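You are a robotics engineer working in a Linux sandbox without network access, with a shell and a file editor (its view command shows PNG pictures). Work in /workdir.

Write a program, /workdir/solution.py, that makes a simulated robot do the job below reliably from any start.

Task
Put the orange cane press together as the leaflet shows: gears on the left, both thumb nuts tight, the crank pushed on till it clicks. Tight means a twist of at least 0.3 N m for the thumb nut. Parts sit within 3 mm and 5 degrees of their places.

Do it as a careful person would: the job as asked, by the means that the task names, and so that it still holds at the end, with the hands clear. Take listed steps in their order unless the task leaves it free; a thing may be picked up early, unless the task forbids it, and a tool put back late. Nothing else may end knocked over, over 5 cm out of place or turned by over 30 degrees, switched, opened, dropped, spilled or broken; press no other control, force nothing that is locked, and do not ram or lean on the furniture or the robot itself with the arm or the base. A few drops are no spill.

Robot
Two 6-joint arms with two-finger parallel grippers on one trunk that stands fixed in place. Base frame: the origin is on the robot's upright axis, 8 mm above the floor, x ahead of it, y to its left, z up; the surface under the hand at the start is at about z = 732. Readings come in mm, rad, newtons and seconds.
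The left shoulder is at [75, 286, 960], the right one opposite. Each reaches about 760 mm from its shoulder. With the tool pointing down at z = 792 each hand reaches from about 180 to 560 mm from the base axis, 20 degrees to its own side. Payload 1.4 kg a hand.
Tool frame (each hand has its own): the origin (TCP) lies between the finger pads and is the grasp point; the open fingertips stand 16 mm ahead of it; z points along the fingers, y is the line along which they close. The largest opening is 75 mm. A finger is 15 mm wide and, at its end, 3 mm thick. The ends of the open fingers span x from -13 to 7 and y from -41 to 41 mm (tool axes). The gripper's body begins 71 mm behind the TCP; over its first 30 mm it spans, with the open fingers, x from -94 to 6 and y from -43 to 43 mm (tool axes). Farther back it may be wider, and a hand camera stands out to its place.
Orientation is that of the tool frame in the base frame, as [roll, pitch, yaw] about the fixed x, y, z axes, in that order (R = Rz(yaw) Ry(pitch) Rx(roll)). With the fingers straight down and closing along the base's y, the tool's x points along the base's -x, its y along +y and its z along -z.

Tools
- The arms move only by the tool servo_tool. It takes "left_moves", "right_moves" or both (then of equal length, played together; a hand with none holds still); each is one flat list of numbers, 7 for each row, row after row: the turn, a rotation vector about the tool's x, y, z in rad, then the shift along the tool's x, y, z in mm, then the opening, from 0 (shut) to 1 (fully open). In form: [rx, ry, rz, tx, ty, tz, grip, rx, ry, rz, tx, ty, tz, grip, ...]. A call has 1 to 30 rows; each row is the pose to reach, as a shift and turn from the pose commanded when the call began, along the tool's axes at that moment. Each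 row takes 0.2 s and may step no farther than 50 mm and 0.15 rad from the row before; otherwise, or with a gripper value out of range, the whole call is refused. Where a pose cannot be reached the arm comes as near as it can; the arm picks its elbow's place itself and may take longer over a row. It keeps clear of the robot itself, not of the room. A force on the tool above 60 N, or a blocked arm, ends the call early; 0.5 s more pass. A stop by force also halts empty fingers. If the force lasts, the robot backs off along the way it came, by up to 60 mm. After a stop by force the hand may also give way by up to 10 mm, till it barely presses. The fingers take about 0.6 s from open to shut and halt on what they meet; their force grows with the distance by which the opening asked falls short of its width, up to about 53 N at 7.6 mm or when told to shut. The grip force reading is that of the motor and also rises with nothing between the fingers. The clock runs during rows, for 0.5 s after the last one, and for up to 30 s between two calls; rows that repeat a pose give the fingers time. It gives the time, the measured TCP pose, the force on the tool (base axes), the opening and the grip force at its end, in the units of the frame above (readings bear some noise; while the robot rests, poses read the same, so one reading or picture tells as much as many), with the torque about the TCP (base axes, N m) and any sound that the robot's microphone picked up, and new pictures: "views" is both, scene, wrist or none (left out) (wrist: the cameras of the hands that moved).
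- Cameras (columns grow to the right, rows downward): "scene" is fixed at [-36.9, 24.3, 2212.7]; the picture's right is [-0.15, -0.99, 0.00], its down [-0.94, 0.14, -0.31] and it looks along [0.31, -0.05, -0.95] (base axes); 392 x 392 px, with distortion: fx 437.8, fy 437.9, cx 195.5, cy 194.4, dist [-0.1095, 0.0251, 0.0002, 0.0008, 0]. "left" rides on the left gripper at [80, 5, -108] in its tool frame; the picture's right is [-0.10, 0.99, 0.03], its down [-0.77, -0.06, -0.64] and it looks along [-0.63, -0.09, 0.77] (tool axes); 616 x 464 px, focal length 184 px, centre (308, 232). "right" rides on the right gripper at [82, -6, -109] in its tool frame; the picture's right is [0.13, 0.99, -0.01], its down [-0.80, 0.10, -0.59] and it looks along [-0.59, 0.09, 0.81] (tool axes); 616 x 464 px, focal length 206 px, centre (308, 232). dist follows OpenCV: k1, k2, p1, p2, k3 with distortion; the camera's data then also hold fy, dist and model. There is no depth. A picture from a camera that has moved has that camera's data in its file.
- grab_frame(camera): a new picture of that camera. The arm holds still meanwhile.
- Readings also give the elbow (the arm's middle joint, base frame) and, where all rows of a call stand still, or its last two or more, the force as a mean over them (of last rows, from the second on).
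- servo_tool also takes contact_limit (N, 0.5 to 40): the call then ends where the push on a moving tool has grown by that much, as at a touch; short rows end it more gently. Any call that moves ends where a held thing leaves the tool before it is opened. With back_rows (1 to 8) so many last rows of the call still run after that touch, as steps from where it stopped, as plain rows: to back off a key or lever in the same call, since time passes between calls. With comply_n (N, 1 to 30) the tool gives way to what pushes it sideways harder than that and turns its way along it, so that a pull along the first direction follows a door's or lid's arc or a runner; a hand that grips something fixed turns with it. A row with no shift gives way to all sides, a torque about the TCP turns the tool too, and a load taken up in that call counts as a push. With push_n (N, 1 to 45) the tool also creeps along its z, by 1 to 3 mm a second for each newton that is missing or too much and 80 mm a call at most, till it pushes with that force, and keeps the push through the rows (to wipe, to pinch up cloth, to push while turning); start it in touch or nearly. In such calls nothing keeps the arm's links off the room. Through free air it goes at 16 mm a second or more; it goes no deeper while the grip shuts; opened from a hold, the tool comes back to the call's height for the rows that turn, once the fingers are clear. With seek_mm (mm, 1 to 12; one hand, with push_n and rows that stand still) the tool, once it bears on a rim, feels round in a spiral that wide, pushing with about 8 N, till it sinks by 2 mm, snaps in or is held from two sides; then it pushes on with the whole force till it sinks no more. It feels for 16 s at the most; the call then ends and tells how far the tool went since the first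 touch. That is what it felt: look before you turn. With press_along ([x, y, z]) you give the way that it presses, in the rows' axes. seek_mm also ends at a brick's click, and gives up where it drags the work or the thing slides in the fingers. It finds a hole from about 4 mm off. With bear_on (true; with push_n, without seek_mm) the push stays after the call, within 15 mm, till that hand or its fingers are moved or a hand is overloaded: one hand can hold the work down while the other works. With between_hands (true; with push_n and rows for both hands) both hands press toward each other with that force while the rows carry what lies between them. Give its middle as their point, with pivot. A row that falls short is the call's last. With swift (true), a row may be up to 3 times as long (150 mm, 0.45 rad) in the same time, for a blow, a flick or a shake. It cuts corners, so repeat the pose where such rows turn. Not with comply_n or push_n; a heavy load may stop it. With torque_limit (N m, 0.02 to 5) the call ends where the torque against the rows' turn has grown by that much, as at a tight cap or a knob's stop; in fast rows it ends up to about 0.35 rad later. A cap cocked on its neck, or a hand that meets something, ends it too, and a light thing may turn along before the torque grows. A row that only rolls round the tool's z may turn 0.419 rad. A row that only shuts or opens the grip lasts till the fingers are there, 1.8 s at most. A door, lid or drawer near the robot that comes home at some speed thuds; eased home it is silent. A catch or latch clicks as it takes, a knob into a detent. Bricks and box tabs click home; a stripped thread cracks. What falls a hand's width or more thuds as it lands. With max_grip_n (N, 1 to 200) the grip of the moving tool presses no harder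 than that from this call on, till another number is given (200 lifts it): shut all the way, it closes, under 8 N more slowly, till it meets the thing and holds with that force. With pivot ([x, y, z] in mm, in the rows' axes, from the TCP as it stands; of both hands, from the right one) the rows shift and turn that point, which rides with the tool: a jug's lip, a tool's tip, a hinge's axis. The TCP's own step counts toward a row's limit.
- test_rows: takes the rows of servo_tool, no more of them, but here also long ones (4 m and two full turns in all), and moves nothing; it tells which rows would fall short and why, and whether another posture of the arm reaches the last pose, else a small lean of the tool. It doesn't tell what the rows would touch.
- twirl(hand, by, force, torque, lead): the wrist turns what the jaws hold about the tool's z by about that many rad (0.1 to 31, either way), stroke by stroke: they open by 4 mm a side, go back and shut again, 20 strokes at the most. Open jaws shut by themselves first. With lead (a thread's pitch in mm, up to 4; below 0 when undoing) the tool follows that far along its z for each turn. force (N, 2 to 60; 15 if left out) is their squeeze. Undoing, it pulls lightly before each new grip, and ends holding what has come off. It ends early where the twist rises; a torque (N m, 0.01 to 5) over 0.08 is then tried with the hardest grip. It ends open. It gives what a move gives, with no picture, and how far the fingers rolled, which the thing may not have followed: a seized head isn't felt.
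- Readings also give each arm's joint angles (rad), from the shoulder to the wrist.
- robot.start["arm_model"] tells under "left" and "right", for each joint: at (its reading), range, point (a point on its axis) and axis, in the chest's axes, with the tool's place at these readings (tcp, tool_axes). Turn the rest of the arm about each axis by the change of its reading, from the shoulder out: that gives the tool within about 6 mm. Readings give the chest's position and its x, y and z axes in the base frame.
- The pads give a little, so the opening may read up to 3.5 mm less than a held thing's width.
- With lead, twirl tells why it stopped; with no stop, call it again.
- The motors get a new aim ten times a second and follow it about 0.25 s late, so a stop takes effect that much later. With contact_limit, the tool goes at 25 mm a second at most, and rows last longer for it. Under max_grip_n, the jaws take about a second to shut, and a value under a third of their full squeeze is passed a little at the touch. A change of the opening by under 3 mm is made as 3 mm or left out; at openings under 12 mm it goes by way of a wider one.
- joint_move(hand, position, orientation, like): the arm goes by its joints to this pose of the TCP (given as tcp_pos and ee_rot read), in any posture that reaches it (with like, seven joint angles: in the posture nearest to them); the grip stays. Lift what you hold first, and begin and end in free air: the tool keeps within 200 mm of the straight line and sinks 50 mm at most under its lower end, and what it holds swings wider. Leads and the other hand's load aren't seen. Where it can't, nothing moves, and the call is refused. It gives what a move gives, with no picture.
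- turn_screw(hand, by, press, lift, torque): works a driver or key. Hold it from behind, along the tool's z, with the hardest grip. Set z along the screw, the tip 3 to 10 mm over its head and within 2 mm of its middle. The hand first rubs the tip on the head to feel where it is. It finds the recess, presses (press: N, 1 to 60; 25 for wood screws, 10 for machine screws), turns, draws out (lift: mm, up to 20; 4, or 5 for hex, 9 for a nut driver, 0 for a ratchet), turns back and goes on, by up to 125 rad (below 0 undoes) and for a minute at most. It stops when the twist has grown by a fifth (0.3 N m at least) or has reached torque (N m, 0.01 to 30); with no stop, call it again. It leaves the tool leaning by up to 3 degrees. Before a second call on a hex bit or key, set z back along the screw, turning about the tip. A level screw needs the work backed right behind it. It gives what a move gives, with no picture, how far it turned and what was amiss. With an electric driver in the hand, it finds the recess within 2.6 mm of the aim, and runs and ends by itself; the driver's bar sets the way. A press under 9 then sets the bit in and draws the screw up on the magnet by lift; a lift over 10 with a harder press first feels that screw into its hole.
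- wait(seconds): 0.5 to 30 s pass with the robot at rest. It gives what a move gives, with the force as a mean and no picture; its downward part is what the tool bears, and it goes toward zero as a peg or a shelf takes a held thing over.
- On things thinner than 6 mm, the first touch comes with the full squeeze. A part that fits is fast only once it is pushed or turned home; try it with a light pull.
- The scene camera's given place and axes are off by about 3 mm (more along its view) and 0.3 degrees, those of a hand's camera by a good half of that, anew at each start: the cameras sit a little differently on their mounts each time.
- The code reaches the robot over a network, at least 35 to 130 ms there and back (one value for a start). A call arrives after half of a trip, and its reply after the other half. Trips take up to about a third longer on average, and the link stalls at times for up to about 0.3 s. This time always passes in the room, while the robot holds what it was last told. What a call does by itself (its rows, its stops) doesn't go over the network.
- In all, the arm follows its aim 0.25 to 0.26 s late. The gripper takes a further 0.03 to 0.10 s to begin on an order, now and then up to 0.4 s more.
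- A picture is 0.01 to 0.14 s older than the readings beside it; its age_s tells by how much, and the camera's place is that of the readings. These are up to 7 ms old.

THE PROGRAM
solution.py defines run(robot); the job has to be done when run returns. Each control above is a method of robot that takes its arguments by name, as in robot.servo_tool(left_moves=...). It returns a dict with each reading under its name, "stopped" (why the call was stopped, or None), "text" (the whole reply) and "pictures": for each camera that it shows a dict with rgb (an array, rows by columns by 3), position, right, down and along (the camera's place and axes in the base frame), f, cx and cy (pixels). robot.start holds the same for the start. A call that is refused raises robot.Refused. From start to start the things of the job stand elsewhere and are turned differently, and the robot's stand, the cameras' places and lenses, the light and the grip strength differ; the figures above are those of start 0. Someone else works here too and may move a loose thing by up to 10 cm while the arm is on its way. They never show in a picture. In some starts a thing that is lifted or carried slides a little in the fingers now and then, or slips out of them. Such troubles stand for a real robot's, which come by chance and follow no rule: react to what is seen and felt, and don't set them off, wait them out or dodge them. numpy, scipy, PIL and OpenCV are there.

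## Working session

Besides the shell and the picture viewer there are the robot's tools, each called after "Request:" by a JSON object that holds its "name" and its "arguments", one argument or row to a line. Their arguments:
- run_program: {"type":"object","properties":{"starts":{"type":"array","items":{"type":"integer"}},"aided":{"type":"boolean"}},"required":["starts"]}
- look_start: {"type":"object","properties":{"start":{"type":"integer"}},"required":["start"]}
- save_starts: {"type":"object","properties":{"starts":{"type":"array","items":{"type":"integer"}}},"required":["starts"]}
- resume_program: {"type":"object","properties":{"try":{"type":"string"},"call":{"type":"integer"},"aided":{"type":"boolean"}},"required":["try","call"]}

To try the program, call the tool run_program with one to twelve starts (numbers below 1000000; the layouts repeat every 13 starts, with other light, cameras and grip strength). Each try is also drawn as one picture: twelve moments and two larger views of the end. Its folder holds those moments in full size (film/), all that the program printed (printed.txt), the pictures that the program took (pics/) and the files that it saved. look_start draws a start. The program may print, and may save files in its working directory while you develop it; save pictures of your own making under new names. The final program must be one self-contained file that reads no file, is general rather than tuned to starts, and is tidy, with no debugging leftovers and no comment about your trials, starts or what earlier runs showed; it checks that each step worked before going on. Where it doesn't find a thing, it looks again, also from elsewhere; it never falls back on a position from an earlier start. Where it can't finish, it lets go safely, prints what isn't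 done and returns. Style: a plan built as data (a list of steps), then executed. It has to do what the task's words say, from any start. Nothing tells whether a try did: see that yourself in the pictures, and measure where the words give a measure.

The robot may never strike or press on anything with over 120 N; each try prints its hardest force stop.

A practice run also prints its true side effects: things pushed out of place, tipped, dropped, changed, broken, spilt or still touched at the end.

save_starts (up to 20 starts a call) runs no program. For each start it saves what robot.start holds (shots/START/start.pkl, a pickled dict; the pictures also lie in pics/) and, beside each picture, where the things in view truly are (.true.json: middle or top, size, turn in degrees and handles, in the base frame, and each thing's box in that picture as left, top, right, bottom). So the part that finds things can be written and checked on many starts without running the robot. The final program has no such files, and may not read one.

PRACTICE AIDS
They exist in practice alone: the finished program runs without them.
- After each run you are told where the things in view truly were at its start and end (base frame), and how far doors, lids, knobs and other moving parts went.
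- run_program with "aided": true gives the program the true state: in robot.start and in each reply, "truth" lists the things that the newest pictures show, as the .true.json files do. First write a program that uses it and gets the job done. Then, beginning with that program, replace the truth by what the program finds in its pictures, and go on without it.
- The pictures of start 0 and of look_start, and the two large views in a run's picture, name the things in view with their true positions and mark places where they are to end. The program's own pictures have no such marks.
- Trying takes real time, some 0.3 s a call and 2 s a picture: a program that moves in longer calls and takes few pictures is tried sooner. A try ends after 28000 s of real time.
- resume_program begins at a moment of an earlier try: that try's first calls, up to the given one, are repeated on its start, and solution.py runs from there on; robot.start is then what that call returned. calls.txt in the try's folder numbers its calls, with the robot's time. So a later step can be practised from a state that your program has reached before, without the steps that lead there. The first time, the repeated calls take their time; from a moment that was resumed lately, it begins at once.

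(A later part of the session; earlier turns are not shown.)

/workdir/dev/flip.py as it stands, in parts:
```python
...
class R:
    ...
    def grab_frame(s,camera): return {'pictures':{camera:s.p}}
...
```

View /workdir/pics/m.png

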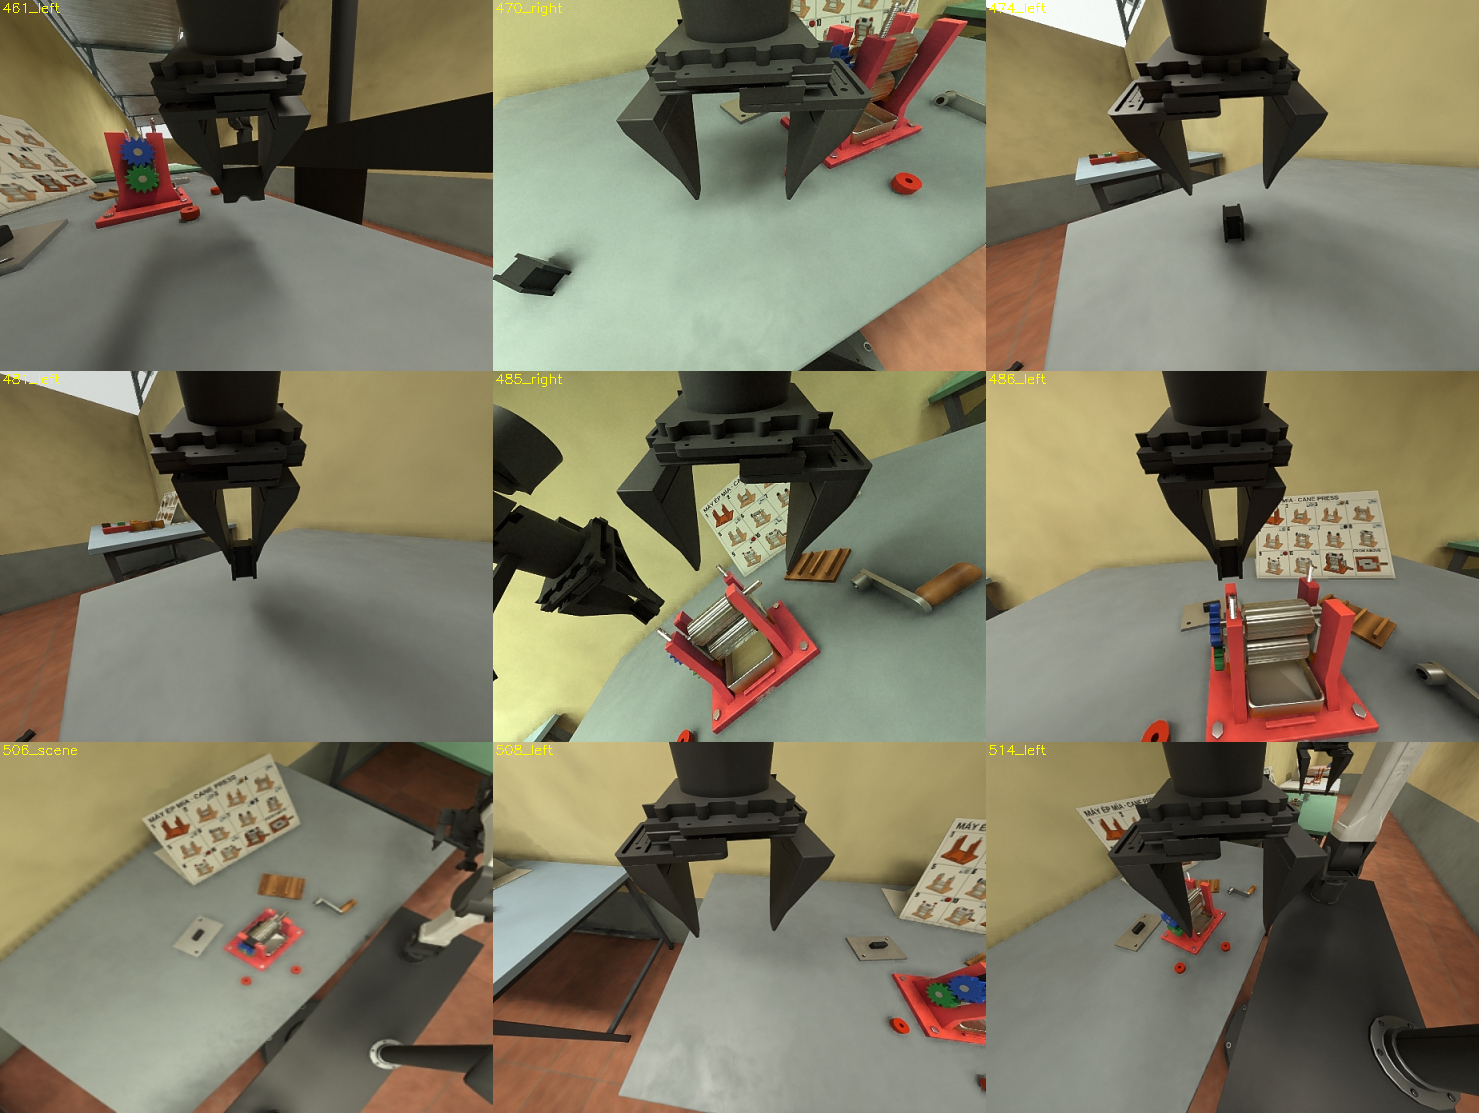

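View /tmp/f.png

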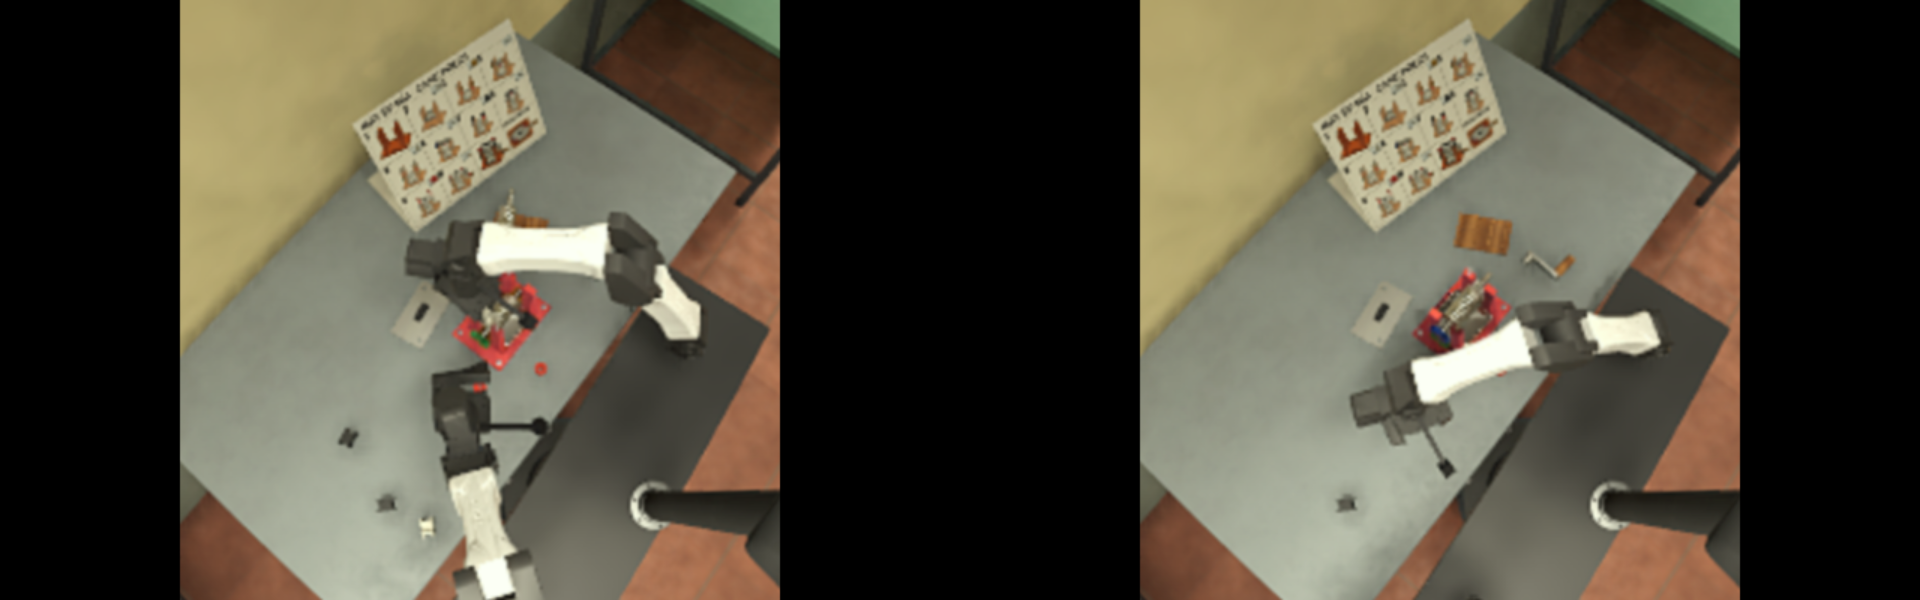

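```bash
cd /workdir && cat src/p8_planner.py
```

```text
# ------------------------------------------------------------------------------------- planning

FAR = 25
HAND_OVER_COST = 4.0
IDLE_WAY = 20
STROKE_STEP = 7.5 * DEG
WRIST_ROLLS = np.arange(-90, 91, 45) * DEG
PARKED = (-70, 290, 1040, 15)
HEEL = (-92, 0, -55, 1)


def stance(side, inwards, radius, height, tilt):
    """Joint angles for a tool place that is given round the arm's own base, in degrees and mm."""
    azimuth = SIDES[side] * inwards * DEG
    x, y, _ = arm_base(side) + radius * turn("z", azimuth)[:3, 0]
    return inverse(side, tool_pose((x, y, height), azimuth, tilt * DEG))


def gap(a, A, b, B):
    """The clearance between two shapes at their poses, up to FAR."""
    least = FAR
    for shape, other, T in ((a, b, inv(B) @ A), (b, a, inv(A) @ B)):
        points = apply(T, shape.skin)
        points = points[((points > other.low - FAR) & (points < other.high + FAR)).all(1)]
        if len(points):
            least = min(least, other.distance(points).min())
    return least


def cheapest(costs, toll, patience=40, best=np.inf):
    """About the least sum of cost and toll below `best`, and its index. Tolls are never negative and dear to work out."""
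    choice = None
    for flat in np.argsort(costs, axis=None)[:patience]:
        index = np.unravel_index(flat, costs.shape)
        if costs[index] >= best - 0.3:
            break
        total = costs[index] + toll(*index)
        if total < best:
            best, choice = total, index
    return best, choice


def way_out(tool, length=60):
    """The way by which a tool leaves a thing on the table: half upwards, half backwards."""
    return length * unit(Z - tool[..., :3, 2])


class Room:
    """What an arm has to keep clear of while the other one is parked, or at the postures `beside` it."""

    def __init__(self, world, hand, ignored=None, beside=None):
        self.hand, self.floor, self.tolls = hand, origin(world.table.pose())[2], {}
        self.load = [(thing.kind.bulk, inv(hand.pose()) @ world.body(thing)) for thing in world.things if thing.carrier is hand]
        self.obstacles = [(SHELF, shift(8, 0, 8))] + [(thing.kind.bulk, world.body(thing)) for thing in world.things
                                                      if thing.carrier is not hand and thing is not ignored]
        self.obstacles += [body for q in beside or [stance(hand.partner.side, *PARKED)] for body in hand.partner.bodies(q, FULL_OPENING)]
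        corners = [apply(T, shape.corners) for shape, T in self.obstacles]
        self.low, self.high = np.array([c.min(0) for c in corners]), np.array([c.max(0) for c in corners])

    def clearance(self, bodies):
        """The least gap between these bodies and any obstacle, and their height over the table."""
        least, lowest = FAR, np.inf
        for shape, T in bodies:
            corners = apply(T, shape.corners)
            lowest = min(lowest, corners[:, 2].min())
            for i in np.flatnonzero(((corners.max(0) > self.low - FAR) & (corners.min(0) < self.high + FAR)).all(1)):
                if least > 0:
                    least = min(least, gap(shape, T, *self.obstacles[i]))
        return least, lowest - self.floor

    def arm_clearance(self, q, opening, load=()):
        """The same for the arm at a posture. The robot keeps off its shelf as if the fingers were fully open."""
        tool = self.hand.pose(q)
        least, height = self.clearance(self.hand.bodies(q, opening) + [(shape, tool @ T) for shape, T in load])
        return min(least, gap(gripper_shape(FULL_OPENING), forward(self.hand.side, q), SHELF, np.eye(4))), height

    def strain(self, tools, ways):
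        """The cost of standing at these tool poses and at the ends of their ways; infinite out of reach."""
        hand, ways = self.hand, np.broadcast_to(ways, origin(tools).shape)
        cost = np.full(tools.shape[:-2], np.inf)
        heights = tools[..., 2, :] @ np.c_[hand.bracket.value[:, 3], HEEL] - self.floor
        able = (tools[..., 2, 2] < -0.3) & (heights > (22, 3)).all(-1) & (norm(origin(tools) - arm_base(hand.side)) < 770)
        if able.any():
            spare = np.minimum(*(leeway(hand.joints(T, 1)) for T in (tools[able], raised(tools[able], ways[able]))))
            cost[able] = np.where(spare > 0.035, 0.06 / spare, np.inf) + 14 * (1 + tools[able][:, 2, 2])**2
            for T in hand.tried:
                cost[able] += 3 * np.exp(-np.square((tools[able] - T) / (0.6, 0.6, 0.6, 50)).sum((1, 2)))
        return cost

    def crowding(self, tool, way, opening):
        """The cost of how close the arm comes to things on a straight way; infinite if it touches."""
        key = np.r_[tool[:3, :3].ravel() * 50, origin(tool), way, opening].round().astype(int).tobytes()
        if key not in self.tolls:
            least = FAR
            for q in self.hand.joints(raised(tool, way * np.linspace(0, 1, 1 + math.ceil(norm(way) / 25))[:, None])):
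                if least > 1:
                    clear, height = self.arm_clearance(q, opening)
                    least = min(least, clear, 4 * height)
            self.tolls[key] = 8 / min(least, 12) - 8 / 12 if least > 1 else np.inf
        return self.tolls[key]

    def freedom(self, q, opening):
        clear, height = self.arm_clearance(q, opening, self.load)
        return min(clear, height / 3)

    def frees_fingers(self, q, opening):
        """Whether the fingers meet nothing as they go to an opening at a posture."""
        return all(self.arm_clearance(q, width)[0] >= 8 for width in np.linspace(opening, self.hand.width, 4))

    def escapes(self, q):
        """Postures above or behind q, for a route to pass."""
        T = forward(self.hand.side, q)
        near = [q] + [inverse(self.hand.side, raised(T, way)) for way in (50 * Z, 110 * Z, -60 * T[:3, 2], -130 * T[:3, 2])]
        found = np.array([p - (0, lift, 0, 0, 0, 0) for p in near for lift in (0, 0.12, 0.3, 0.55)])[1:]
        return found[leeway(found) > 0.02]

    def route(self, goal, opening, caution=0.7):
        """Joint waypoints from where the arm is to the goal, ever clearer of everything away from the ends."""
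        ends = np.array([self.hand.q, goal])
        nodes = np.vstack([ends, *map(self.escapes, ends)])
        at_ends = np.array([self.freedom(q, opening) for q in ends])

        def passable(q):
            allowed = (np.minimum(at_ends - 1.5, caution * at_ends) + 0.2 * caution**2 * norm((q - ends) * LEVERS)).min()
            return self.freedom(q, opening) > min(allowed, FAR - 3)

        nodes = nodes[[passable(q) for q in nodes]]
        lengths = norm((nodes[:, None] - nodes) * LEVERS) + 20
        tested = set()
        while True:
            total, before = dijkstra(lengths, indices=1, return_predecessors=True)
            if np.isinf(total[0]) and caution > 0.3:
                return self.route(goal, opening, 0.6 * caution)
            if np.isinf(total[0]):
                raise Setback("there is no clear way for the arm")
            way = [0]
            while way[-1] != 1:
                a, b = way[-1], before[way[-1]]
                if (a, b) not in tested and not all(map(passable, np.linspace(nodes[a], nodes[b], 2 + int(lengths[a, b] / 22))[1:-1])):
                    lengths[a, b] = lengths[b, a] = np.inf
                    break
                tested.add((a, b))
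                way.append(b)
            else:
                return nodes[way[1:]]


def insight(shape, eye, bodies):
    """How sharply the edges seen from an eye fix the pose of a shape. Eye and bodies are given in its frame."""
    edges = shape.edges_seen(eye, 100)
    edges = edges[in_sight(eye, edges[:, 0], bodies)]
    rays = edges[:, 0] - eye
    across = np.cross(rays, edges[:, 1])
    slope = np.c_[unit(across), np.cross(edges[:, 0] - shape.centre, unit(across)) / shape.radius]
    return slope.T * (5e6 * edges[:, 4, 2] * norm(across) / norm(rays)**4) @ slope


def best_view(world, hand, thing, beside=None):
    """The tool pose from which a hand's camera adds most to what the other hand's camera sees of a thing."""
    room, shape, body = Room(world, hand, beside=beside), thing.kind.shape, world.body(thing)
    middle = apply(body, [shape.centre])[0]
    bearing = math.atan2(*(middle - arm_base(hand.side))[1::-1])
    aside, above, far = grid(np.arange(-100, 101, 20) * DEG, np.array([8, 25, 45, 65]) * DEG, (130, 170, 220, 290, 380))
    eyes = middle + origin(turn("z", bearing + aside) @ turn("y", above) @ shift(-far))
    aside, tilt, roll = grid((-0.5, 0, 0.5), (0.1, 0.45, 0.8), np.arange(-1.5, 1.6, 0.5))
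    attitudes = tool_pose((0, 0, 0), bearing + aside, tilt, roll)
    tools = raised(attitudes, eyes[:, None] - origin(attitudes @ hand.lens))
    middles = apply(inv(tools), [middle]).reshape(-1, 3)
    framed = (unit(apply(inv(hand.lens), middles))[:, 2] > 0.8) & ~gripper_shape(FULL_OPENING).hides(origin(hand.lens), middles, 15)
    costs = np.where(framed.reshape(len(eyes), -1), room.strain(tools, 0 * Z) / 3, np.inf)
    others = [(other.kind.shape, world.body(other)) for other in world.things if other is not thing]
    others = [(other, inv(body) @ T, 0.5) for other, T in others + hand.partner.bodies(hand.partner.q, hand.partner.width) * bool(beside)]
    known = np.eye(6) / 25 + 0.2 * bool(beside) * insight(shape, origin(inv(body) @ hand.partner.pose() @ hand.partner.lens), ())
    for i in np.flatnonzero(np.isfinite(costs.min(1))):
        costs[i] += 3 * math.log(np.trace(inv(known + insight(shape, apply(inv(body), eyes[i:i + 1])[0], others))))
    _, choice = cheapest(costs, lambda *i: np.inf if room.freedom(hand.joints(tools[i]), FULL_OPENING) < FAR - 1 else 0, 2000)
    if choice is None:
        raise Setback(f"the {thing.kind.name} cannot be looked at")
    return tools[choice]


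def best_stroke(world, seat, nut):
    """The hand and its tool poses, in the frame of a nut's seat, for the easiest clockwise stroke about the stud."""
    holds = world.sized(np.array([T for T, _, _ in grips((0, 0, 15.5), ALONG_Y, NUT_WIDTH)]))
    tools = turn("z", -STROKE_STEP * np.arange(72)) @ holds[:, None]
    rooms = [Room(world, hand, nut) for hand in world.arms]
    strains = np.array([room.strain(seat @ tools, 14 * Z) for room in rooms])
    counts = np.arange(5, 26, 4)
    costs = np.array([[strains[..., first:first + count].mean(-1) + 60 / count for first in range(48)] for count in counts])

    def toll(length, first, h, hold):
        start = seat @ tools[hold, first:first + 1]
        if np.isinf(rooms[h].strain(start, THREAD_LENGTH * Z + way_out(start, 35))[0]):
            return np.inf
        return max(rooms[h].crowding(seat @ tool, 0 * Z, NUT_WIDTH + 16) for tool in tools[hold, first:first + counts[length]:2]) / 2

    _, choice = cheapest(costs, toll, 1500)
    if choice is None:
        raise Setback("the nut cannot be turned")
    length, first, h, hold = choice
    return world.arms[h], tools[hold, first:first + counts[length]]


def easiest_drag(world, thing, tips, way, costs=0):
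    """The cost, and the hand with its tool pose, for dragging a thing a way, out of poses for each hand's shut fingertips."""
    rooms, tools = [Room(world, hand, thing) for hand in world.arms], tips @ shift(z=-2 * PAD)
    strains = np.array([room.strain(T, 40 * Z) + room.strain(raised(T, way), 50 * Z) for room, T in zip(rooms, tools)])

    def toll(h, i):
        if gap(gripper_shape(0), raised(tools[h, i], 7 * Z), thing.kind.shape, world.body(thing)) < 2:
            return np.inf
        return rooms[h].crowding(tools[h, i], way, 0) + rooms[h].crowding(raised(tools[h, i], 45 * Z), way, 0)

    cost, choice = cheapest(strains / 2 + costs, toll, 1500)
    return cost, choice and (world.arms[choice[0]], tools[choice])


def beyond_edges(shape, body, tops, ahead):
    """Points at the height of these tops of a shape that have one of its edges a little ahead of them."""
    points = (tops - np.arange(16, 41, 6)[:, None, None] * ahead).reshape(-1, 3)
    here, left, right = (shape.distance(apply(inv(body), points - 4 * Z + along * ahead + aside * np.cross(Z, ahead)))
                         for along, aside in ((0, 0), (24, 4), (24, -4)))
    return points[(here > 14) & (left < 0) & (right < 0)]


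def best_fingerhold(world, thing, way):
    """The same with the fingertips on top of the thing, so that it is not upset.

    The tips may slide on a flat top, so they reach over an edge if they can.
    """
    body, shape = world.body(thing), thing.kind.shape
    middle = apply(body, [shape.centre])[0]
    tops = apply(body, shape.faces[0][shape.faces[1] @ body[2, :3] > 0.7])
    points = np.vstack([tops, beyond_edges(shape, body, tops, unit(way))])
    loaded = points + 0.25 * (points[:, 2:] - world.table.pose()[2, 3]) * unit(way)
    which, tilt, roll = grid(np.arange(len(points)), np.arange(-12, 61, 8) * DEG, WRIST_ROLLS)
    tips = [tool_pose(points[which].T, math.atan2(*(middle - arm_base(side))[1::-1]), tilt, roll) for side in SIDES]
    lopsided = norm((loaded[which] - middle)[:, :2]) / shape.radius
    return easiest_drag(world, thing, tips, way, 6 * lopsided**2 + 9 * (which < len(tops)))


def best_touch(world, thing, x, z, way, rolls=WRIST_ROLLS):
    """The hand, and its tool pose with the fingertips at an x and z of a thing in the frame, to draw them a way."""
    y, tilt, roll = grid(np.arange(-24, 25, 12), np.arange(4, 50, 8) * DEG, rolls)
    tips = thing.pose() @ world.sized(tool_pose((x, y, z), 0, tilt, roll))
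    return easiest_drag(world, thing, [tips, tips], way, np.abs(y) / 20)[1]


def free_spots(world, thing, rests):
    """Poses for a thing on bare table in front of the robot, and what each costs."""
    kind, bare = thing.kind, world.table_top & (world.trust == 1)
    for other in world.things:
        if other is not thing:
            bare &= 1 - world.footprint(other)
    x, y, yaw = grid(np.arange(280, 620, 20), np.arange(-440, 450, 20), np.arange(0, 360, 30) * DEG)
    poses, prices = [], []
    for rest in map(world.sized, rests):
        places = shift(x, y) @ turn("z", yaw) @ shift(*-apply(rest, [kind.shape.centre])[0, :2]) @ rest
        spare = sample(depth_in(bare), cell(apply(places, kind.bulk.skin[::4]))).min(1)
        costs = np.where(spare > 15, 35 / np.clip(spare, 1, 70), np.inf) + np.hypot(x - 380, y) / 300
        for _ in range(100 if len(rests) < 3 else 48):
            i = costs.argmin()
            poses.append(world.table.pose() @ places[i])
            prices.append(costs[i])
            costs[(np.hypot(x - x[i], y - y[i]) < 85) & (yaw == yaw[i])] = np.inf
    return np.array(poses), np.array(prices)


def opening_for(width):
    return min(width + 18, FULL_OPENING)


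class Planner:
    """Chooses hands, grips and, where need be, spots to set a thing down on its way to a step's seat.

    `lying` is what it should cost to finish by each hand, from each spot, with each grip.
    """

    def __init__(self, world, step):
        self.world, self.step = world, step
        poses, widths, self.grip_costs = map(np.array, zip(*step.kind.grips))
        self.grips, self.widths = world.sized(poses), widths * world.scale
        self.rooms = self.seat_costs = self.spots = self.prices = self.tips = self.lying = None

    def best_seat(self, room, grip, width):
        """The cost and the number of the easiest release."""
        step, frame = self.step, self.world.frame.pose()
        ways = (step.entry + step.hover - step.drops)[:, None] * self.world.scale * (frame[:3, :3] @ step.direction)
        tools = frame @ shift(step.shove) @ self.world.sized(step.releases) @ grip
        return cheapest(step.drops / 20 + room.strain(tools, ways), lambda i: room.crowding(tools[i], ways[i], width + 6))

    def prospects(self, thing):
        """What it should cost to finish once either hand holds the thing by each grip."""
        self.rooms = [Room(self.world, hand, thing) for hand in self.world.arms]
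        if self.seat_costs is None or np.isinf(self.seat_costs).all():
            self.seat_costs = np.array([[self.best_seat(room, *grip)[0] for grip in zip(self.grips, self.widths)] for room in self.rooms])
        if np.isinf(self.seat_costs).all():
            raise Setback("the seat is out of reach")
        kind, pose = thing.kind, thing.pose() if thing.carrier is self.world.table else thing.home
        rests, self.tips = kind.falls if kind in (GREEN, BLUE) else kind.rests, np.zeros(1)
        if kind.tip and pose[2, 2] < 0.9:
            rests, self.tips = kind.rests + kind.falls, np.array([0, -kind.tip, kind.tip])
        self.spots, self.prices = free_spots(self.world, thing, rests)
        strains = np.array([self.laying(room, self.grips)[1] for room in self.rooms])
        held = self.seat_costs
        for _ in range(4):
            self.lying = (self.prices + HAND_OVER_COST)[:, None] + strains[..., 0] + (self.grip_costs + held)[:, None]
            held = np.minimum(self.seat_costs, (strains.min(-1) + self.lying.min((0, 2))[:, None]).min(1))
        return held

    def laying(self, room, grips):
        """The tool poses that set the thing down, by spot, grip and how far it is tipped, and their costs."""
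        tipped = grips[:, None] @ shift(z=PAD) @ turn("y", self.tips) @ shift(z=-PAD)
        tools = shift(z=12 * np.abs(self.tips)) @ self.spots[:, None, None] @ tipped
        return tools, room.strain(tools, 45 * Z) + 2 * np.abs(self.tips)

    def pick_toll(self, rooms, pose, h, g):
        tool = pose @ self.grips[g]
        return rooms[h].crowding(tool, way_out(tool), opening_for(self.widths[g]))

    def best_spot(self, room, grip, width, limit, patience):
        """The cost to finish by way of the best spot, if it is below the limit, and that spot with its tool pose."""
        (tools, strains), hoped = self.laying(room, grip[None]), self.lying.min((0, 2))

        def toll(i, *how):
            crowding = room.crowding(tools[i][how], way_out(tools[i][how]), opening_for(width))
            if np.isinf(crowding):
                return crowding
            return crowding + cheapest(self.lying[:, i], functools.partial(self.pick_toll, self.rooms, self.spots[i]), 20)[0] - hoped[i]

        cost, choice = cheapest(hoped[:, None, None] + strains, toll, patience, limit)
        return cost, choice and (self.spots[choice[0]], tools[choice])

    def best_grip(self, thing, favourites=()):
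        """The hand, its tool pose, the grip and its width by which to pick the thing up, or None."""
        kind, held = thing.kind, self.prospects(thing)
        poses = thing.pose() @ turn("z", np.array(kind.turns))
        tools = poses[:, None] @ self.grips
        rooms = [Room(self.world, hand) for hand in self.world.arms]
        strains = [room.strain(tools, way_out(tools)) + (room.hand not in favourites) / 2 for room in rooms]

        def toll(h, t, g):
            crowding = self.pick_toll(rooms, poses[t], h, g)
            if np.isinf(crowding):
                return crowding
            return crowding + self.best_spot(self.rooms[h], self.grips[g], self.widths[g], self.seat_costs[h, g], 8)[0] - held[h, g]

        _, choice = cheapest((held + self.grip_costs)[:, None] + kind.turn_cost * np.abs(kind.turns)[:, None] + strains, toll, 1500)
        return choice and (self.world.arms[choice[0]], tools[choice[1:]], self.grips[choice[2]], self.widths[choice[2]])

    def best_pull(self, thing):
        """The hand, its tool pose and its straight stroke by which to drag a thing to where it is easier to grip."""
        world, (bearing, length) = self.world, grid(ANY_TURN, (40, 80, 120))
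        ways = length[:, None] * turn("z", bearing)[:, :3, 0]
        strokes = ways + IDLE_WAY * unit(ways)
        ends = apply(world.body(thing), [thing.kind.shape.centre]) + ways
        costs = length / 100 + (norm(ends[:, None] - origin(self.spots)) / 50 + self.prices).min(1)
        costs[sample(depth_in(world.table_top & (AREA_X > 200)), cell(ends)[None])[0] < 40] = np.inf
        for i in np.flatnonzero(np.isfinite(costs)):
            path = raised(world.body(thing), np.arange(20, length[i] + IDLE_WAY + 1, 10)[:, None] * unit(ways[i]))
            clear = min(self.rooms[0].clearance([(thing.kind.bulk, T)])[0] for T in path)
            costs[i] += 12 / max(clear, 4) + 2 * max(4 - clear, 0)

        def toll(i):
            pose = raised(thing.pose(), ways[i])
            strains = np.array([room.strain(pose @ self.grips, 45 * Z) for room in self.rooms])
            gripping = cheapest(strains, functools.partial(self.pick_toll, self.rooms, pose), best=5)[0]
            return gripping + best_fingerhold(world, thing, strokes[i])[0] / 3

        _, choice = cheapest(costs, toll, len(ways))
        if choice is None:
            raise Setback(f"the {thing.kind.name} is out of reach")
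        return *best_fingerhold(world, thing, strokes[choice])[1], strokes[choice]

    def best_place(self, thing):
        """Where the hand that holds the thing should put it: the number of a release, or else a spot on the table."""
        self.prospects(thing)
        hand, grip = thing.carrier, inv(thing.place.value)
        room = self.rooms[self.world.arms.index(hand)]
        seat_cost, seat = self.best_seat(room, grip, hand.width)
        _, spot = self.best_spot(room, grip, hand.width, seat_cost - 2, 100)
        if spot:
            return None, spot
        if not seat:
            raise Setback(f"there is no place to put the {thing.kind.name}")
        self.seat_costs = None
        return seat[0], None
```

```bash
cd /workdir && cat src/p7_hand.py && cat src/p4_things.py && cat dev/harness.py dev/cfg.py
```

```text
# ------------------------------------------------------------------------------- moving a hand

FULL_OPENING = 75
LIGHT_TOUCH = 11
MOST_BEND = 0.475
LEVERS = np.array([450, 450, 350, 250, 200, 130])
STIFFNESS = 1000 * np.array([80, 80, 80, 10, 10, 10])
ROWS_LATE = np.array([0.3, 0.3, 0.3, 1, 1, 1])
USUAL_DRAG = DEG * np.array([[-0.45, -1.25, -0.9, -0.72, -0.6, -0.6], [0.36, 1.15, 1.1, 0.65, 0.52, 0.52]])
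SCATTER, LAST_SCATTER = DEG * np.array([[0.05, 0.08, 0.1, 0.07, 0.05, 0.05], [0, 0.05, 0.4, 0.1, 0.05, 0]])
JOINT_SETS = np.array(list(itertools.product((0.0, 1.0), repeat=6)))[1:]


class Setback(Exception):
    """Something did not go as meant; the step goes on from how things are now."""


def tolerance(x, y, z, degrees):
    return np.r_[x, y, z, np.ones(3) * degrees * DEG]


def paced(waypoints, mm):
    """Rows along joint waypoints that start and end gently, about `mm` apart."""
    q = np.array(waypoints)
    along = np.r_[0, np.cumsum(norm(np.diff(q, axis=0) * LEVERS))]
    at = along[-1] * (1 - np.cos(np.linspace(0, math.pi, math.ceil(along[-1] / mm) + 2)[1:])) / 2
    return np.stack([np.interp(at, along, joint) for joint in q.T], 1)


def subdivided(side, q, longest):
    """The rows after the first, cut up where they are more than so many plain rows long, and the pieces of each."""
    T = forward(side, q)
    steps = difference(T[1:], T[:-1])
    pieces = 1 + (np.maximum(norm(steps[:, :3]) / 45, norm(steps[:, 3:]) / 0.14) / longest).astype(int)
    return np.vstack([np.linspace(a, b, n + 1)[1:] for a, b, n in zip(q, q[1:], pieces)]), pieces


class Hand(Arm):
    """Drives an arm. A joint stirs only once its aim leads by its drag (backwards, forwards).

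    That drag and the `weight` of the load, which hangs at `load_point` in the tool frame, are learnt.
    Tool poses that were `tried` in a step are shunned for the rest of it.
    """

    def __init__(self, robot, side, belief):
        super().__init__(side, belief, robot.start, robot.start["pictures"][side])
        self.robot, self.aim, self.opening = robot, self.q, self.width
        self.drag, self.clicks, self.torque = USUAL_DRAG.copy(), 0, np.zeros(3)
        self.tried = []
        self.bear(0.0)

    def bear(self, weight, point=(0, 0, 0)):
        self.weight, self.weight_variance, self.load_point = weight, (0.5 * weight)**2, shift(*point)

    def picture(self):
        return self.robot.grab_frame(camera=self.side)["pictures"][self.side]

    def rest_here(self):
        """Sets the aim to where the arm is, so that it is known again. An elbow that is stretched out is bent a little."""
        short = max(STRETCHED + 0.2 - self.q[2], 0)
        self.aim = self.q + short * np.array([0, -0.6, 1, -0.4, 0, 0])
        T = forward(self.side, self.aim)
        with contextlib.suppress(self.robot.Refused):
            self.take(self.robot.joint_move(hand=self.side, position=origin(T).tolist(), like=np.insert(self.aim, 2, 0).tolist(),
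                                            orientation=Rotation.from_matrix(T[:3, :3]).as_euler("xyz").tolist()))

    def play(self, aims, openings=None, **limits):
        """Plays rows of joint aims and openings in mm. Tells whether they ran through without meeting a limit."""
        aims = np.clip(aims, np.maximum(JOINT_LOW, (-9, -9, STRETCHED + 0.15, -9, -9, -9)), JOINT_HIGH)
        aims, pieces = subdivided(self.side, np.vstack([self.aim, aims]), 1 if limits else 3)
        openings = np.repeat(np.clip(self.opening if openings is None else openings, 0 * pieces, FULL_OPENING), pieces)
        for first in range(0, len(aims), 30):
            chunk, grip = aims[first:first + 30], openings[first:first + 30]
            rows = untwist(inv(forward(self.side, self.aim)) @ forward(self.side, chunk))
            moves = np.c_[rows[:, 3:], rows[:, :3], grip / FULL_OPENING].ravel().tolist()
            reply = self.robot.servo_tool(**{self.side + "_moves": moves}, **(limits or {"swift": True}))
            self.take(reply)
            self.aim, self.opening, self.torque = chunk[-1], grip[-1], reply[self.side + "_moment"]
            self.clicks += bool(re.search("heard.*(snap|click)", reply["text"]))
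            if reply["stopped"] or "out of reach" in reply["text"]:
                self.partner.take(reply)
                self.partner.rest_here()
                self.rest_here()
                slipped = "left the tool" in reply["text"]
                if slipped and self.opening:
                    done = first + norm(chunk - self.q).argmin()
                    return self.play(aims[done:], openings[done:], **limits)
                if limits and not slipped:
                    return False
                raise Setback(f"the {self.side} arm stopped short: {reply['stopped'] or 'out of reach'}")
        return True

    def bend(self, q, force, point):
        """The lead of the aims at which a point that rides with the tool exerts a force."""
        return force @ jacobian(self.side, q, point)[:3] / STIFFNESS

    def band(self, q):
        """The leads between which the joints stick. Their drag grows as the arm reaches out."""
        growth = 1 + np.array([0, 0.5, 0.3, 0.45, 0, 0]) * (gravity_load(q)[1] - 0.95)
        return self.drag * growth + self.bend(q, self.weight * Z, self.load_point)

    def lead(self, q, direction=0.0):
        """How far the aims should lead for joints that move this way (-1 to 1)."""
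        back, forth = self.band(q)
        return (back + forth) / 2 + 0.46 * (forth - back) * direction

    def grip(self, opening):
        self.play([self.q + self.lead(self.q)] * 3, opening)

    def release(self, spare):
        """Opens the fingers by that much, and takes the aims back just as the load goes."""
        laden = self.q + self.lead(self.q)
        self.bear(0.0)
        self.play([laden] + [self.q + self.lead(self.q)] * 3, self.width + spare)

    def aims(self, path):
        steps = np.diff([self.q, *path, path[-1]], axis=0)
        leads = [self.lead(q, np.tanh(step / (0.005 * DEG))) for q, step in zip(path, steps)]
        return path + leads + ROWS_LATE * np.vstack([(steps[:-2] + steps[1:-1]) / 2, np.zeros(6)])

    def glide(self, waypoints, mm=35, opening=None, **limits):
        self.drag = (self.drag + USUAL_DRAG) / 2
        self.play(self.aims(paced([self.q, *waypoints], mm)), opening, **limits)

    def weigh(self, before):
        """Learns the weight of the load from how the joints trail after a move through free air."""
        moved = np.abs(self.q - before) > DEG
        surplus = (self.aim - self.q - self.lead(self.q, 1.08 * np.sign(self.q - before)))[moved]
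        slope = self.bend(self.q, Z, self.load_point)[moved]
        self.weight_variance /= 1 + self.weight_variance * slope @ slope / (0.3 * DEG)**2
        self.weight += self.weight_variance * slope @ surplus / (0.3 * DEG)**2

    def line(self, *poses):
        """Joint waypoints for straight ways between tool poses."""
        return list(self.joints(np.vstack([between(A, B, 8) for A, B in zip(poses, poses[1:])])))

    def slide(self, *poses, mm=12):
        self.glide(self.line(self.pose(), *poses), mm)

    def feel(self, poses):
        """Follows tool poses row by row, but stops at a light touch."""
        return self.play(self.aims(self.joints(np.array(poses))), contact_limit=LIGHT_TOUCH)

    def rub(self, poses, press, **limits):
        """Follows tool poses while the fingertips press down."""
        path = self.joints(np.vstack([poses, poses[-1:]]))
        return self.play(self.aims(path) + [self.bend(q, -press * Z, shift(z=PAD)) for q in path], **limits)

    def rake(self, tool, way, press):
        """Brings the fingertips down to a tool pose, draws them along a way and lifts them."""
        self.feel(between(self.pose(), tool, 4))
        self.rub(np.vstack([[tool] * 3, between(tool, raised(tool, way), 5)]), press)
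        self.slide(raised(tool, way + 50 * Z))

    def push(self, force, point):
        """Exerts a force, and no torque, at a point that rides with the tool."""
        way = np.linalg.solve(jacobian(self.side, self.q, point), np.r_[force, 0, 0, 0])
        bend = self.bend(self.q, force, point)
        self.play([self.q + self.lead(self.q, np.tanh(600 * way)) + bend / max(1, np.abs(bend).max() / MOST_BEND)] * 3)

    def arc(self, direction, point):
        """The one of the two shoulder joints that moves a point most nearly this way, as joint turns and way for each mm."""
        motion = jacobian(self.side, self.q, point)[:3, :2].T
        joint = np.abs(unit(motion) @ direction).argmax()
        return np.eye(6)[joint] / (motion[joint] @ direction), motion[joint] / (motion[joint] @ direction)

    def swing(self, turns):
        """Turns joints slowly while the others stick, which is the truest move the arm can make."""
        return self.play(self.aims(np.linspace(self.q, self.q + turns, 9)[1:]), contact_limit=LIGHT_TOUCH)

    def pulse(self, turns):
        """Turns some joints a little by a short push past their drag."""
        q, direction = self.q, np.sign(turns)
        which, yielding = ((direction > 0).astype(int), np.arange(6)), np.array([0.6, 1.3, 1.2, 0.8, 0.5, 0.5])
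        push = q + np.where(direction, self.band(q)[which] + turns / yielding, self.lead(q))
        self.play([push, push, q + turns + self.lead(q)])
        gone = (self.q - q) * direction
        missing = (np.abs(turns) - gone) / yielding * np.where(gone > 0.04 * DEG, 0.6, 1.0)
        self.drag[which] += direction * np.clip(missing, -0.4 * DEG, 0.3 * DEG)

    def settle(self, goal, within, point=np.eye(4), axes=np.eye(4), tries=8):
        """Brings a frame that rides with the tool to a goal, within a tolerance along the given axes."""
        weigh, drag = np.kron(np.eye(2), inv(axes[:3, :3])) / within[:, None], self.drag.copy()
        for left in range(tries, -1, -1):
            error = weigh @ difference(goal, self.pose() @ point)
            miss = np.abs(error).max()
            if miss < 1 or not left:
                self.drag = self.drag if miss < 2 else (self.drag + 2 * drag) / 3
                return miss
            J = weigh @ jacobian(self.side, self.q, point)
            used = J.T * JOINT_SETS[:, :, None]
            turns = np.linalg.solve(used @ used.swapaxes(1, 2) + spread(0.15 * norm(J.T)), used @ error[:, None])[..., 0]
            scatter = JOINT_SETS * norm(J.T) * np.hypot(SCATTER + LAST_SCATTER / left**2, 0.15 * turns)
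            self.pulse(np.clip(turns[np.hypot(norm(turns @ J.T - error), norm(scatter)).argmin()], -2 * DEG, 2 * DEG))
# ----------------------------------------------------------------------------- kinds of things

PAD = 8
LEANS = np.arange(-55, 56, 5) * DEG
ALL_ROUND = np.r_[LEANS, np.arange(60, 301, 10) * DEG]
ANY_TURN = np.arange(0, 360, 15) * DEG


def grips(point, closing, width, leans=LEANS, cost=0.0, half=(0, 0, 0)):
    """(tool pose, width, cost) for each lean about the y of `closing`, with the camera on either side.

    The middle of the pads lies at the point, or by `half` out from it towards the hand.
    """
    poses = closing @ turn("y", leans) @ POINTING_DOWN
    poses = shift(*(point - poses[:, :3, 2] * half).T) @ poses @ shift(z=-PAD)
    return [(T @ turn("z", flip), width, cost) for T in poses for flip in (0, math.pi)]


ALONG_Y, ALONG_X = np.eye(4), turn("z", math.pi / 2)


@dataclass(eq=False)
class Kind:
    """`bulk` is the shape to keep clear of and `period` the range of turns on the table that look different.

    `rests` are the usual ways to lie there and `falls` the others. Let go within `tip` of one, the thing drops into it.
    It can be gripped as if it were turned by any of the `turns`: being round, or since the fingers square it up.
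    Turned over by `flip`, it looks nearly the same but does not fit.
    """
    name: str
    shape: Shape
    grips: list = ()
    bulk: Shape = None
    period: float = math.pi
    rests: tuple = (np.eye(4),)
    falls: tuple = ()
    tip: float = 0.0
    flip: np.ndarray = None
    turns: tuple = (0,)
    turn_cost: float = 12.0
    scaled: bool = True
    weight: float = 0.2
    balance: tuple = (0, 0, 10)

    def __post_init__(self):
        self.bulk = self.bulk or self.shape


def bearing_kind(name, colour, weight, height, cradle_up, cradle_down):
    middle = np.array([0, 0, height / 2])
    holds = (grips(middle, ALONG_Y, 25, ALL_ROUND, 0.3, (10, 0, max(height / 2 - 10.5, 2.5)))
             + grips(middle, ALONG_Y, 25, ALL_ROUND, 0.0, (5, 0, max(height / 2 - 16, 0.5)))
             + grips(middle, ALONG_X, 40, ALL_ROUND, 2.0, (0, 0, max(height / 2 - 14, 1.5))))
    falls = [shift(z=12.5) @ turn("x", side * math.pi / 2) @ shift(*-middle) for side in (1, -1)]
    falls += [shift(z=20) @ turn("y", side * math.pi / 2) @ shift(*-middle) for side in (1, -1)]
    flip = shift(z=height) @ turn("y", math.pi) if cradle_up != cradle_down else None
    falls += [flip] * (flip is not None)
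    return Kind(name, bearing_shape(colour, height, cradle_up, cradle_down), holds, dark_shape(6, box(20, 12.5, (0, height))),
                falls=tuple(falls), tip=0.5 * math.atan2(25, height), flip=flip, turns=np.arange(-28, 29, 14) * DEG, weight=weight)


def roller_kind(colour, end):
    holds = [grip for roll in (-15, -8, 0, 8, 15) for y, cost in ((-14, 0.8), (6, 0.0), (24, 0.5)) for grip in
             grips((0, y, 0), turn("y", roll * DEG) @ ALONG_X, 44, LEANS[1::2], cost + (roll / 10)**2, abs(roll) / 6)]
    holds += grips((0, 80.5, 0), ALONG_Y, 12, LEANS[1::2], 6.0, 16.5)
    bulk = dark_shape(8, *(lathe([(a, r), (b, r)], "y", sides=8) for a, b, r in ((-44, 44, 23), (-end, 75, 6.5), (74, 87, 27))))
    return Kind(colour + " gear roller", Shape(roller_solids(colour, end), 3), holds, bulk, 2 * math.pi,
                (shift(z=REST_AXIS),), (shift(z=23.5),), weight=4.8, balance=(0, 6, 0))


def pan_kind():
    holds = [grip for side in (-1, 1) for along in (-15, 0, 15) for grip in
             grips((side * 54, along, 16.5), ALONG_X, 2, cost=abs(along) / 40) + grips((along, side * 46, 16.5), ALONG_Y, 2, cost=abs(along) / 40)]
    return Kind("juice pan", pan_shape(), holds, weight=1.6)


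def plate_kind():
    holds = [grip for y in (-13, 0, 13) for grip in grips((0, y, 19.5), ALONG_X, 15.5, cost=abs(y) / 8)]
    return Kind("top plate", plate_shape(), holds + grips((0, 0, 20.5), ALONG_Y, 43, cost=1.0), weight=2.0)


def nut_kind():
    holds = grips((0, 0, 9.5), ALONG_Y, NUT_WIDTH, ALL_ROUND, half=(1, 0, 3.5))
    falls = (shift(z=NUT_HEIGHT) @ turn("y", math.pi), *(shift(-side * 10, 0, NUT_WIDTH / 2) @ turn("y", side * math.pi / 2) for side in (1, -1)))
    return Kind("thumb nut", nut_shape(), holds, falls=falls, tip=22 * DEG, flip=shift(z=NUT_HEIGHT + 5) @ turn("y", math.pi),
                turns=ANY_TURN[:12], turn_cost=0.0)


def crank_kind():
    holds = [grip for z, cost in ((-23, 0.0), (-30, 0.8), (-45, 2.5)) for grip in grips((0, -24, z), ALONG_Y, 8, np.arange(0, 360, 7.5) * DEG, cost)]
    rests = tuple(shift(z=12) @ turn("y", side * math.pi / 2) for side in (1, -1))
    return Kind("crank", crank_shape(), holds, None, 2 * math.pi, rests, weight=1.5, balance=(0, -28, -36))


FRAME = Kind("frame", frame_shape())
LEAFLET = Kind("leaflet", Shape([("print", prism([(-95, 0), (53, 265), (96, 0)], "y", (-210, 210)))], 8), scaled=False)
REST = Kind("roller rest", Shape(rest_solids(), 3), scaled=False)
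GREEN, BLUE = roller_kind("green", GREEN_END), roller_kind("blue", BLUE_END)
PAN, PLATE, NUT, CRANK = pan_kind(), plate_kind(), nut_kind(), crank_kind()
BRASS = bearing_kind("brass bearing", "yellow", 1.0, BRASS_HEIGHT, 1, 0)
WHITE = bearing_kind("white bearing", "white", 0.5, WHITE_HEIGHT, 1, 1)
BLACK = bearing_kind("black bearing", "dark", 0.4, BLACK_HEIGHT, 0, 1)
ON_THE_TABLE = (NUT, NUT, PLATE, GREEN, BLUE, PAN, BLACK, BLACK, CRANK, BRASS, BRASS, WHITE, WHITE)
from dv import *
import traceback,json
class Proxy:
    def __init__(s,r): s.r=r; s.start=r.start; s.Refused=r.Refused; s.n=0; s.L=[]; s.truth=None; s.clock=0; s.k=0; s.swung=0; s.last=-9; s.rs=[]
    def __getattr__(s,name):
        def f(**k):
            s.n+=1; o=getattr(s.r,name)(**k); s.L.append((s.n,name,k,{a:b for a,b in o.items() if a!='pictures'}))
            if o.get('truth') and o.get('pictures'): s.truth=o['truth']
            for c,p in (o.get('pictures') or {}).items():
                os.makedirs('raw',exist_ok=True); cv2.imwrite(f'raw/{s.n}.png',p['rgb'][...,::-1]); json.dump({a:np.array(b).tolist() for a,b in p.items() if a!='rgb'},open(f'raw/{s.n}.json','w'))
            s.clock=o.get('clock',s.clock)
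            for l in o['text'].split('\n'):
                if any(x in l.lower() for x in('sound','heard','click','thud','crack')) or l.startswith('stopped') and 'grew' not in l and 'touch' not in l: print(f'   [{s.n}] !!',l[:200])
            return o
        return f
def install(P,cfg):
    tk=Arm.take
    def take(h,r): tk(h,r); h.force=np.array(r[h.side+'_wrist_force']); h.moment=np.array(r[h.side+'_moment'])
    Arm.take=take
    def trace(cls,name,fmt):
        f=getattr(cls,name)
        def g(*a,**k):
            n=P.n; r=f(*a,**k); t=fmt(r,*a,**k)
            if t: print(f'  [{n}-{P.n}] {name}',t)
            return r
        setattr(cls,name,g)
    def fs(r,h,goal,within,point=np.eye(4),axes=np.eye(4),*a,**k): return f'{r:.1f} '+str((np.kron(np.eye(2),inv(axes[:3,:3]))@difference(h.pose()@point,goal)*np.repeat([1,1/DEG],3)).round(1))+f' F{h.force.round()}'
    trace(Hand,'settle',fs)
    trace(Hand,'grip',lambda r,h,o,*a,**k:f'{o:.0f} -> {h.width}')
    trace(Hand,'weigh',lambda r,h,*a:h.weight and f'{h.weight:.2f} +-{h.weight_variance**.5:.2f} F{h.force.round()}')
    def fg(r,h,wp,*a,**k):
        if sys._getframe(2).f_code.co_name in('slide',): return 'off '+str((difference(h.pose(),h.pose(wp[-1]))*np.repeat([1,1/DEG],3)).round(1))+f' F{h.force.round()}'
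    trace(Hand,'feel',lambda r,h,p:f'{r} off '+str((difference(h.pose(),p[-1])*np.repeat([1,1/DEG],3)).round(1))+f' F{h.force.round()}')
    if cfg.get('GLIDES'): trace(Hand,'glide',fg)
    trace(Hand,'play',lambda r,h,*a,**k:P.A.append((P.n,h.side,h.aim,h.q,h.force,h.moment,h.width,h.drag.copy())))
    trace(Planner,'best_grip',lambda r,p,t,*a,**k:r and f'{r[0].side} at {origin(t.pose()).round()} turn {heading(inv(t.pose())@r[1]@inv(r[2]))/DEG:.0f} tilt {math.acos(-r[1][2,2])/DEG:.0f}')
    trace(Planner,'best_pull',lambda r,p,t:f'!! PULL {r[0].side} {origin(t.pose())[:2].round()} by {r[2][:2].round()} tilt {math.acos(-r[1][2,2])/DEG:.0f}')
    trace(Worker,'drag',lambda r,w,t,*a:f'!! to {origin(t.pose())[:2].round()}')
    trace(Hand,'push',lambda r,h,f,p:f'{norm(f):.0f} F{h.force.round()}')
    wl=Worker.way_left
    def way_left(w,t,s):
        r=wl(w,t,s); f=sys._getframe(1)
        if f.f_code.co_name=='enter' and P.swung==P.n: P.swung=0; print(f'  depth {s.entry-r:.1f}',t.carrier.force)
        elif f.f_code.co_name in('lower_in','push_on'): print(f'  left {r:.1f}')
        return r
    Worker.way_left=way_left
    trace(Hand,'swing',lambda r,h,t:setattr(P,'swung',P.n))
    def fc(r,w,t,s):
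        W=w.world; m=[x for x in P.truth or () if t.kind.name in x['name']]; x=m and min(m,key=lambda x:norm(centre(W,t)-x['centre']))
        return f"off {(difference(P.loc,W.sized(s.seat))*np.repeat([1,1/DEG],3)).round(1)} "+(f"truth {x['centre']} {x['yaw']} {x['tilt']}" if x else '')
    for s in PLAN:
        if s.finish is Worker.check_seat: s.finish=lambda w,t,s:w.check_seat(t,s)
    trace(Worker,'check_seat',fc)
    trace(Hand,'rake',lambda r,h,t,w,p:f'!! {w.round()} F{h.force.round()}')
    trace(Worker,'hover',lambda r,w,t,h,T:f'!! {h.side} tilt {math.acos(-T[2,2])/DEG:.0f}')
    def fl(r,w,v,t,*a): P.loc=t.place.value; return t.carrier is w.frame and f'{r:.2f}'
    trace(World,'locate',fl)
    trace(Worker,'survey',lambda r,w,*a:f'scale {w.world.scale:.3f} {origin(w.world.frame.pose()).round()} '+' '.join(t.kind.name[:5]+str(origin(t.pose()).round().astype(int)[:2]) for t in w.world.loose_things()))
    ob=World.observe; P.A=[]; os.makedirs('ov',exist_ok=True)
    def observe(w,v,t,*a,**k):
        b=inv(w.frame.pose())@t.pose(); r=ob(w,v,t,*a,**k); who=sys._getframe(1).f_code.co_name
        if t is w.frame:
            if r>getattr(v,'fr',9)+.035 and r>.43: print(f'  [{P.n}] REFRAME {v.fr:.2f} -> {r:.2f}')
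            v.fr=max(r,getattr(v,'fr',-1))
        P.rs.append(r)
        if who not in("look","survey","best_fit","rating") and not (a and a[0]==np.inf) and not who.startswith("<"):
            d=difference(inv(w.frame.pose())@t.pose(),b)*np.repeat([1,1/DEG],3); R=lambda x:'-' if x is None else '%.2f'%x
            print(f'  [{P.n}] {who} {R(r)} frame {R(getattr(v,"fr",None))} moved {d.round(1)}'+(' true '+str((-terr(w,t,P.truth)[0]+origin(w.frame.pose())).round(1)) if P.truth and terr(w,t,P.truth)[0] is not None else ''))
            cv2.imwrite(f'ov/{P.n}.jpg',label(draw(v,[(x.kind.shape,w.body(x),w.blockers(v,x)) for x in [t]+[x for x in w.things if x is w.frame or x.carrier is w.frame and x is not t]],3,crop=60,size=(520,520)),f'{P.n} {who} {R(r)}'))
        return r
    World.observe=observe
    tr=World.track
    def track(w,views,t,*a):
        b=inv(w.frame.pose())@t.pose(); P.rs=[]; r=tr(w,views,t,*a); d=difference(inv(w.frame.pose())@t.pose(),b)*np.repeat([1,1/DEG],3)
        m=[x for x in P.truth or () if t.kind.name in x['name']]; x=m and min(m,key=lambda x:norm(centre(w,t)-x['centre']))
        print(f'  [{P.n}] track',*(round(100*x) for x in P.rs),'fr',*(round(100*getattr(v,'fr',0)) for v in views),f'moved {d.round(1)}'+(f" true {(x['centre']-centre(w,t)+origin(w.frame.pose())).round(1)} tilt {math.acos(min(1,t.pose()[2,2]))/DEG:.1f}/{x['tilt']}" if x else ''))
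        for k,v in enumerate(views): cv2.imwrite(f'ov/{P.n+1-len(views)+k}.jpg',label(draw(v,[(x.kind.shape,w.body(x),w.blockers(v,x)) for x in [t]+[x for x in w.things if x is w.frame or x.carrier is w.frame and x is not t]],3,crop=45,size=(520,520)),f'{P.n+1-len(views)+k}'))
        return r
    World.track=track
def run(robot):
    sys.stdout=open('log.txt','w',buffering=1); cfg={}; exec(open('/workdir/dev/cfg.py').read(),globals(),cfg); P=Proxy(robot); install(P,cfg); t0=time.process_time()
    adv=Worker.advance; print(' ',os.getcwd())
    def advance(w,step,planner):
        P.k=getattr(P,'k',0)+1 if getattr(P,'last',-9)>=P.n-1 else 0; P.last=P.n
        if P.k>30: raise RuntimeError('stuck')
        save((w,PLAN.index(step),P.n),f's{P.n}.pkl'); print(f'[{P.n}] {step.title} t={P.clock:.0f} cpu={time.process_time()-t0:.0f}'); return adv(w,step,planner)
    Worker.advance=advance
    try:
        if cfg.get('FRESH'): P.start=dict(P.start,pictures={c:P.grab_frame(camera=c)['pictures'][c] for c in ('scene','left','right')})
        if cfg.get('RESUME'): w,first,P.n=load('/workdir/runs/'+cfg['RESUME'],P)
        else: w,first=Worker(P),0; w.begin()
        if 'pre' in cfg: cfg['pre'](w,P)
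        for i in cfg.get('STEPS',range(99)):
            if first<=i<len(PLAN) and not w.carry_out(PLAN[i]): print('GAVE UP'); break
        if 'STEPS' not in cfg: w.park()
        save((w,i+1 if 'i' in dir() else first,P.n),f's{P.n}.pkl'); print('END',P.n,P.clock,round(time.process_time()-t0),'MB',__import__('resource').getrusage(0).ru_maxrss//1024)
        if 'post' in cfg: cfg['post'](w,P)
    except Exception: traceback.print_exc(file=sys.stdout)
    pickle.dump((P.L,P.A),open('L.pkl','wb'))
STEPS=[0]
RESUME='075_start514/s69.pkl'
def pre(w,P): press.MOST_MOVES=4
```

```bash
cd /workdir && cmp solution.py dev/solution_078.py && cat > dev/probe553.py <<'EOF'
def run(robot):
    s=robot.start
    print({k:s[k] for k in s if k.startswith('left_') or k in('clock','stopped')})
    print(s.get('text','')[:1500])
    for c in ('left','scene'):
        robot.grab_frame(camera=c)
    r=robot.wait(seconds=2); print(r['text'][:1200])
    robot.grab_frame(camera='left')
EOF
printf "import sys; sys.path.insert(0,'/workdir/dev')\nfrom probe553 import run\n" > solution.py; cat solution.py
```

```text
import sys; sys.path.insert(0,'/workdir/dev')
from probe553 import run
```

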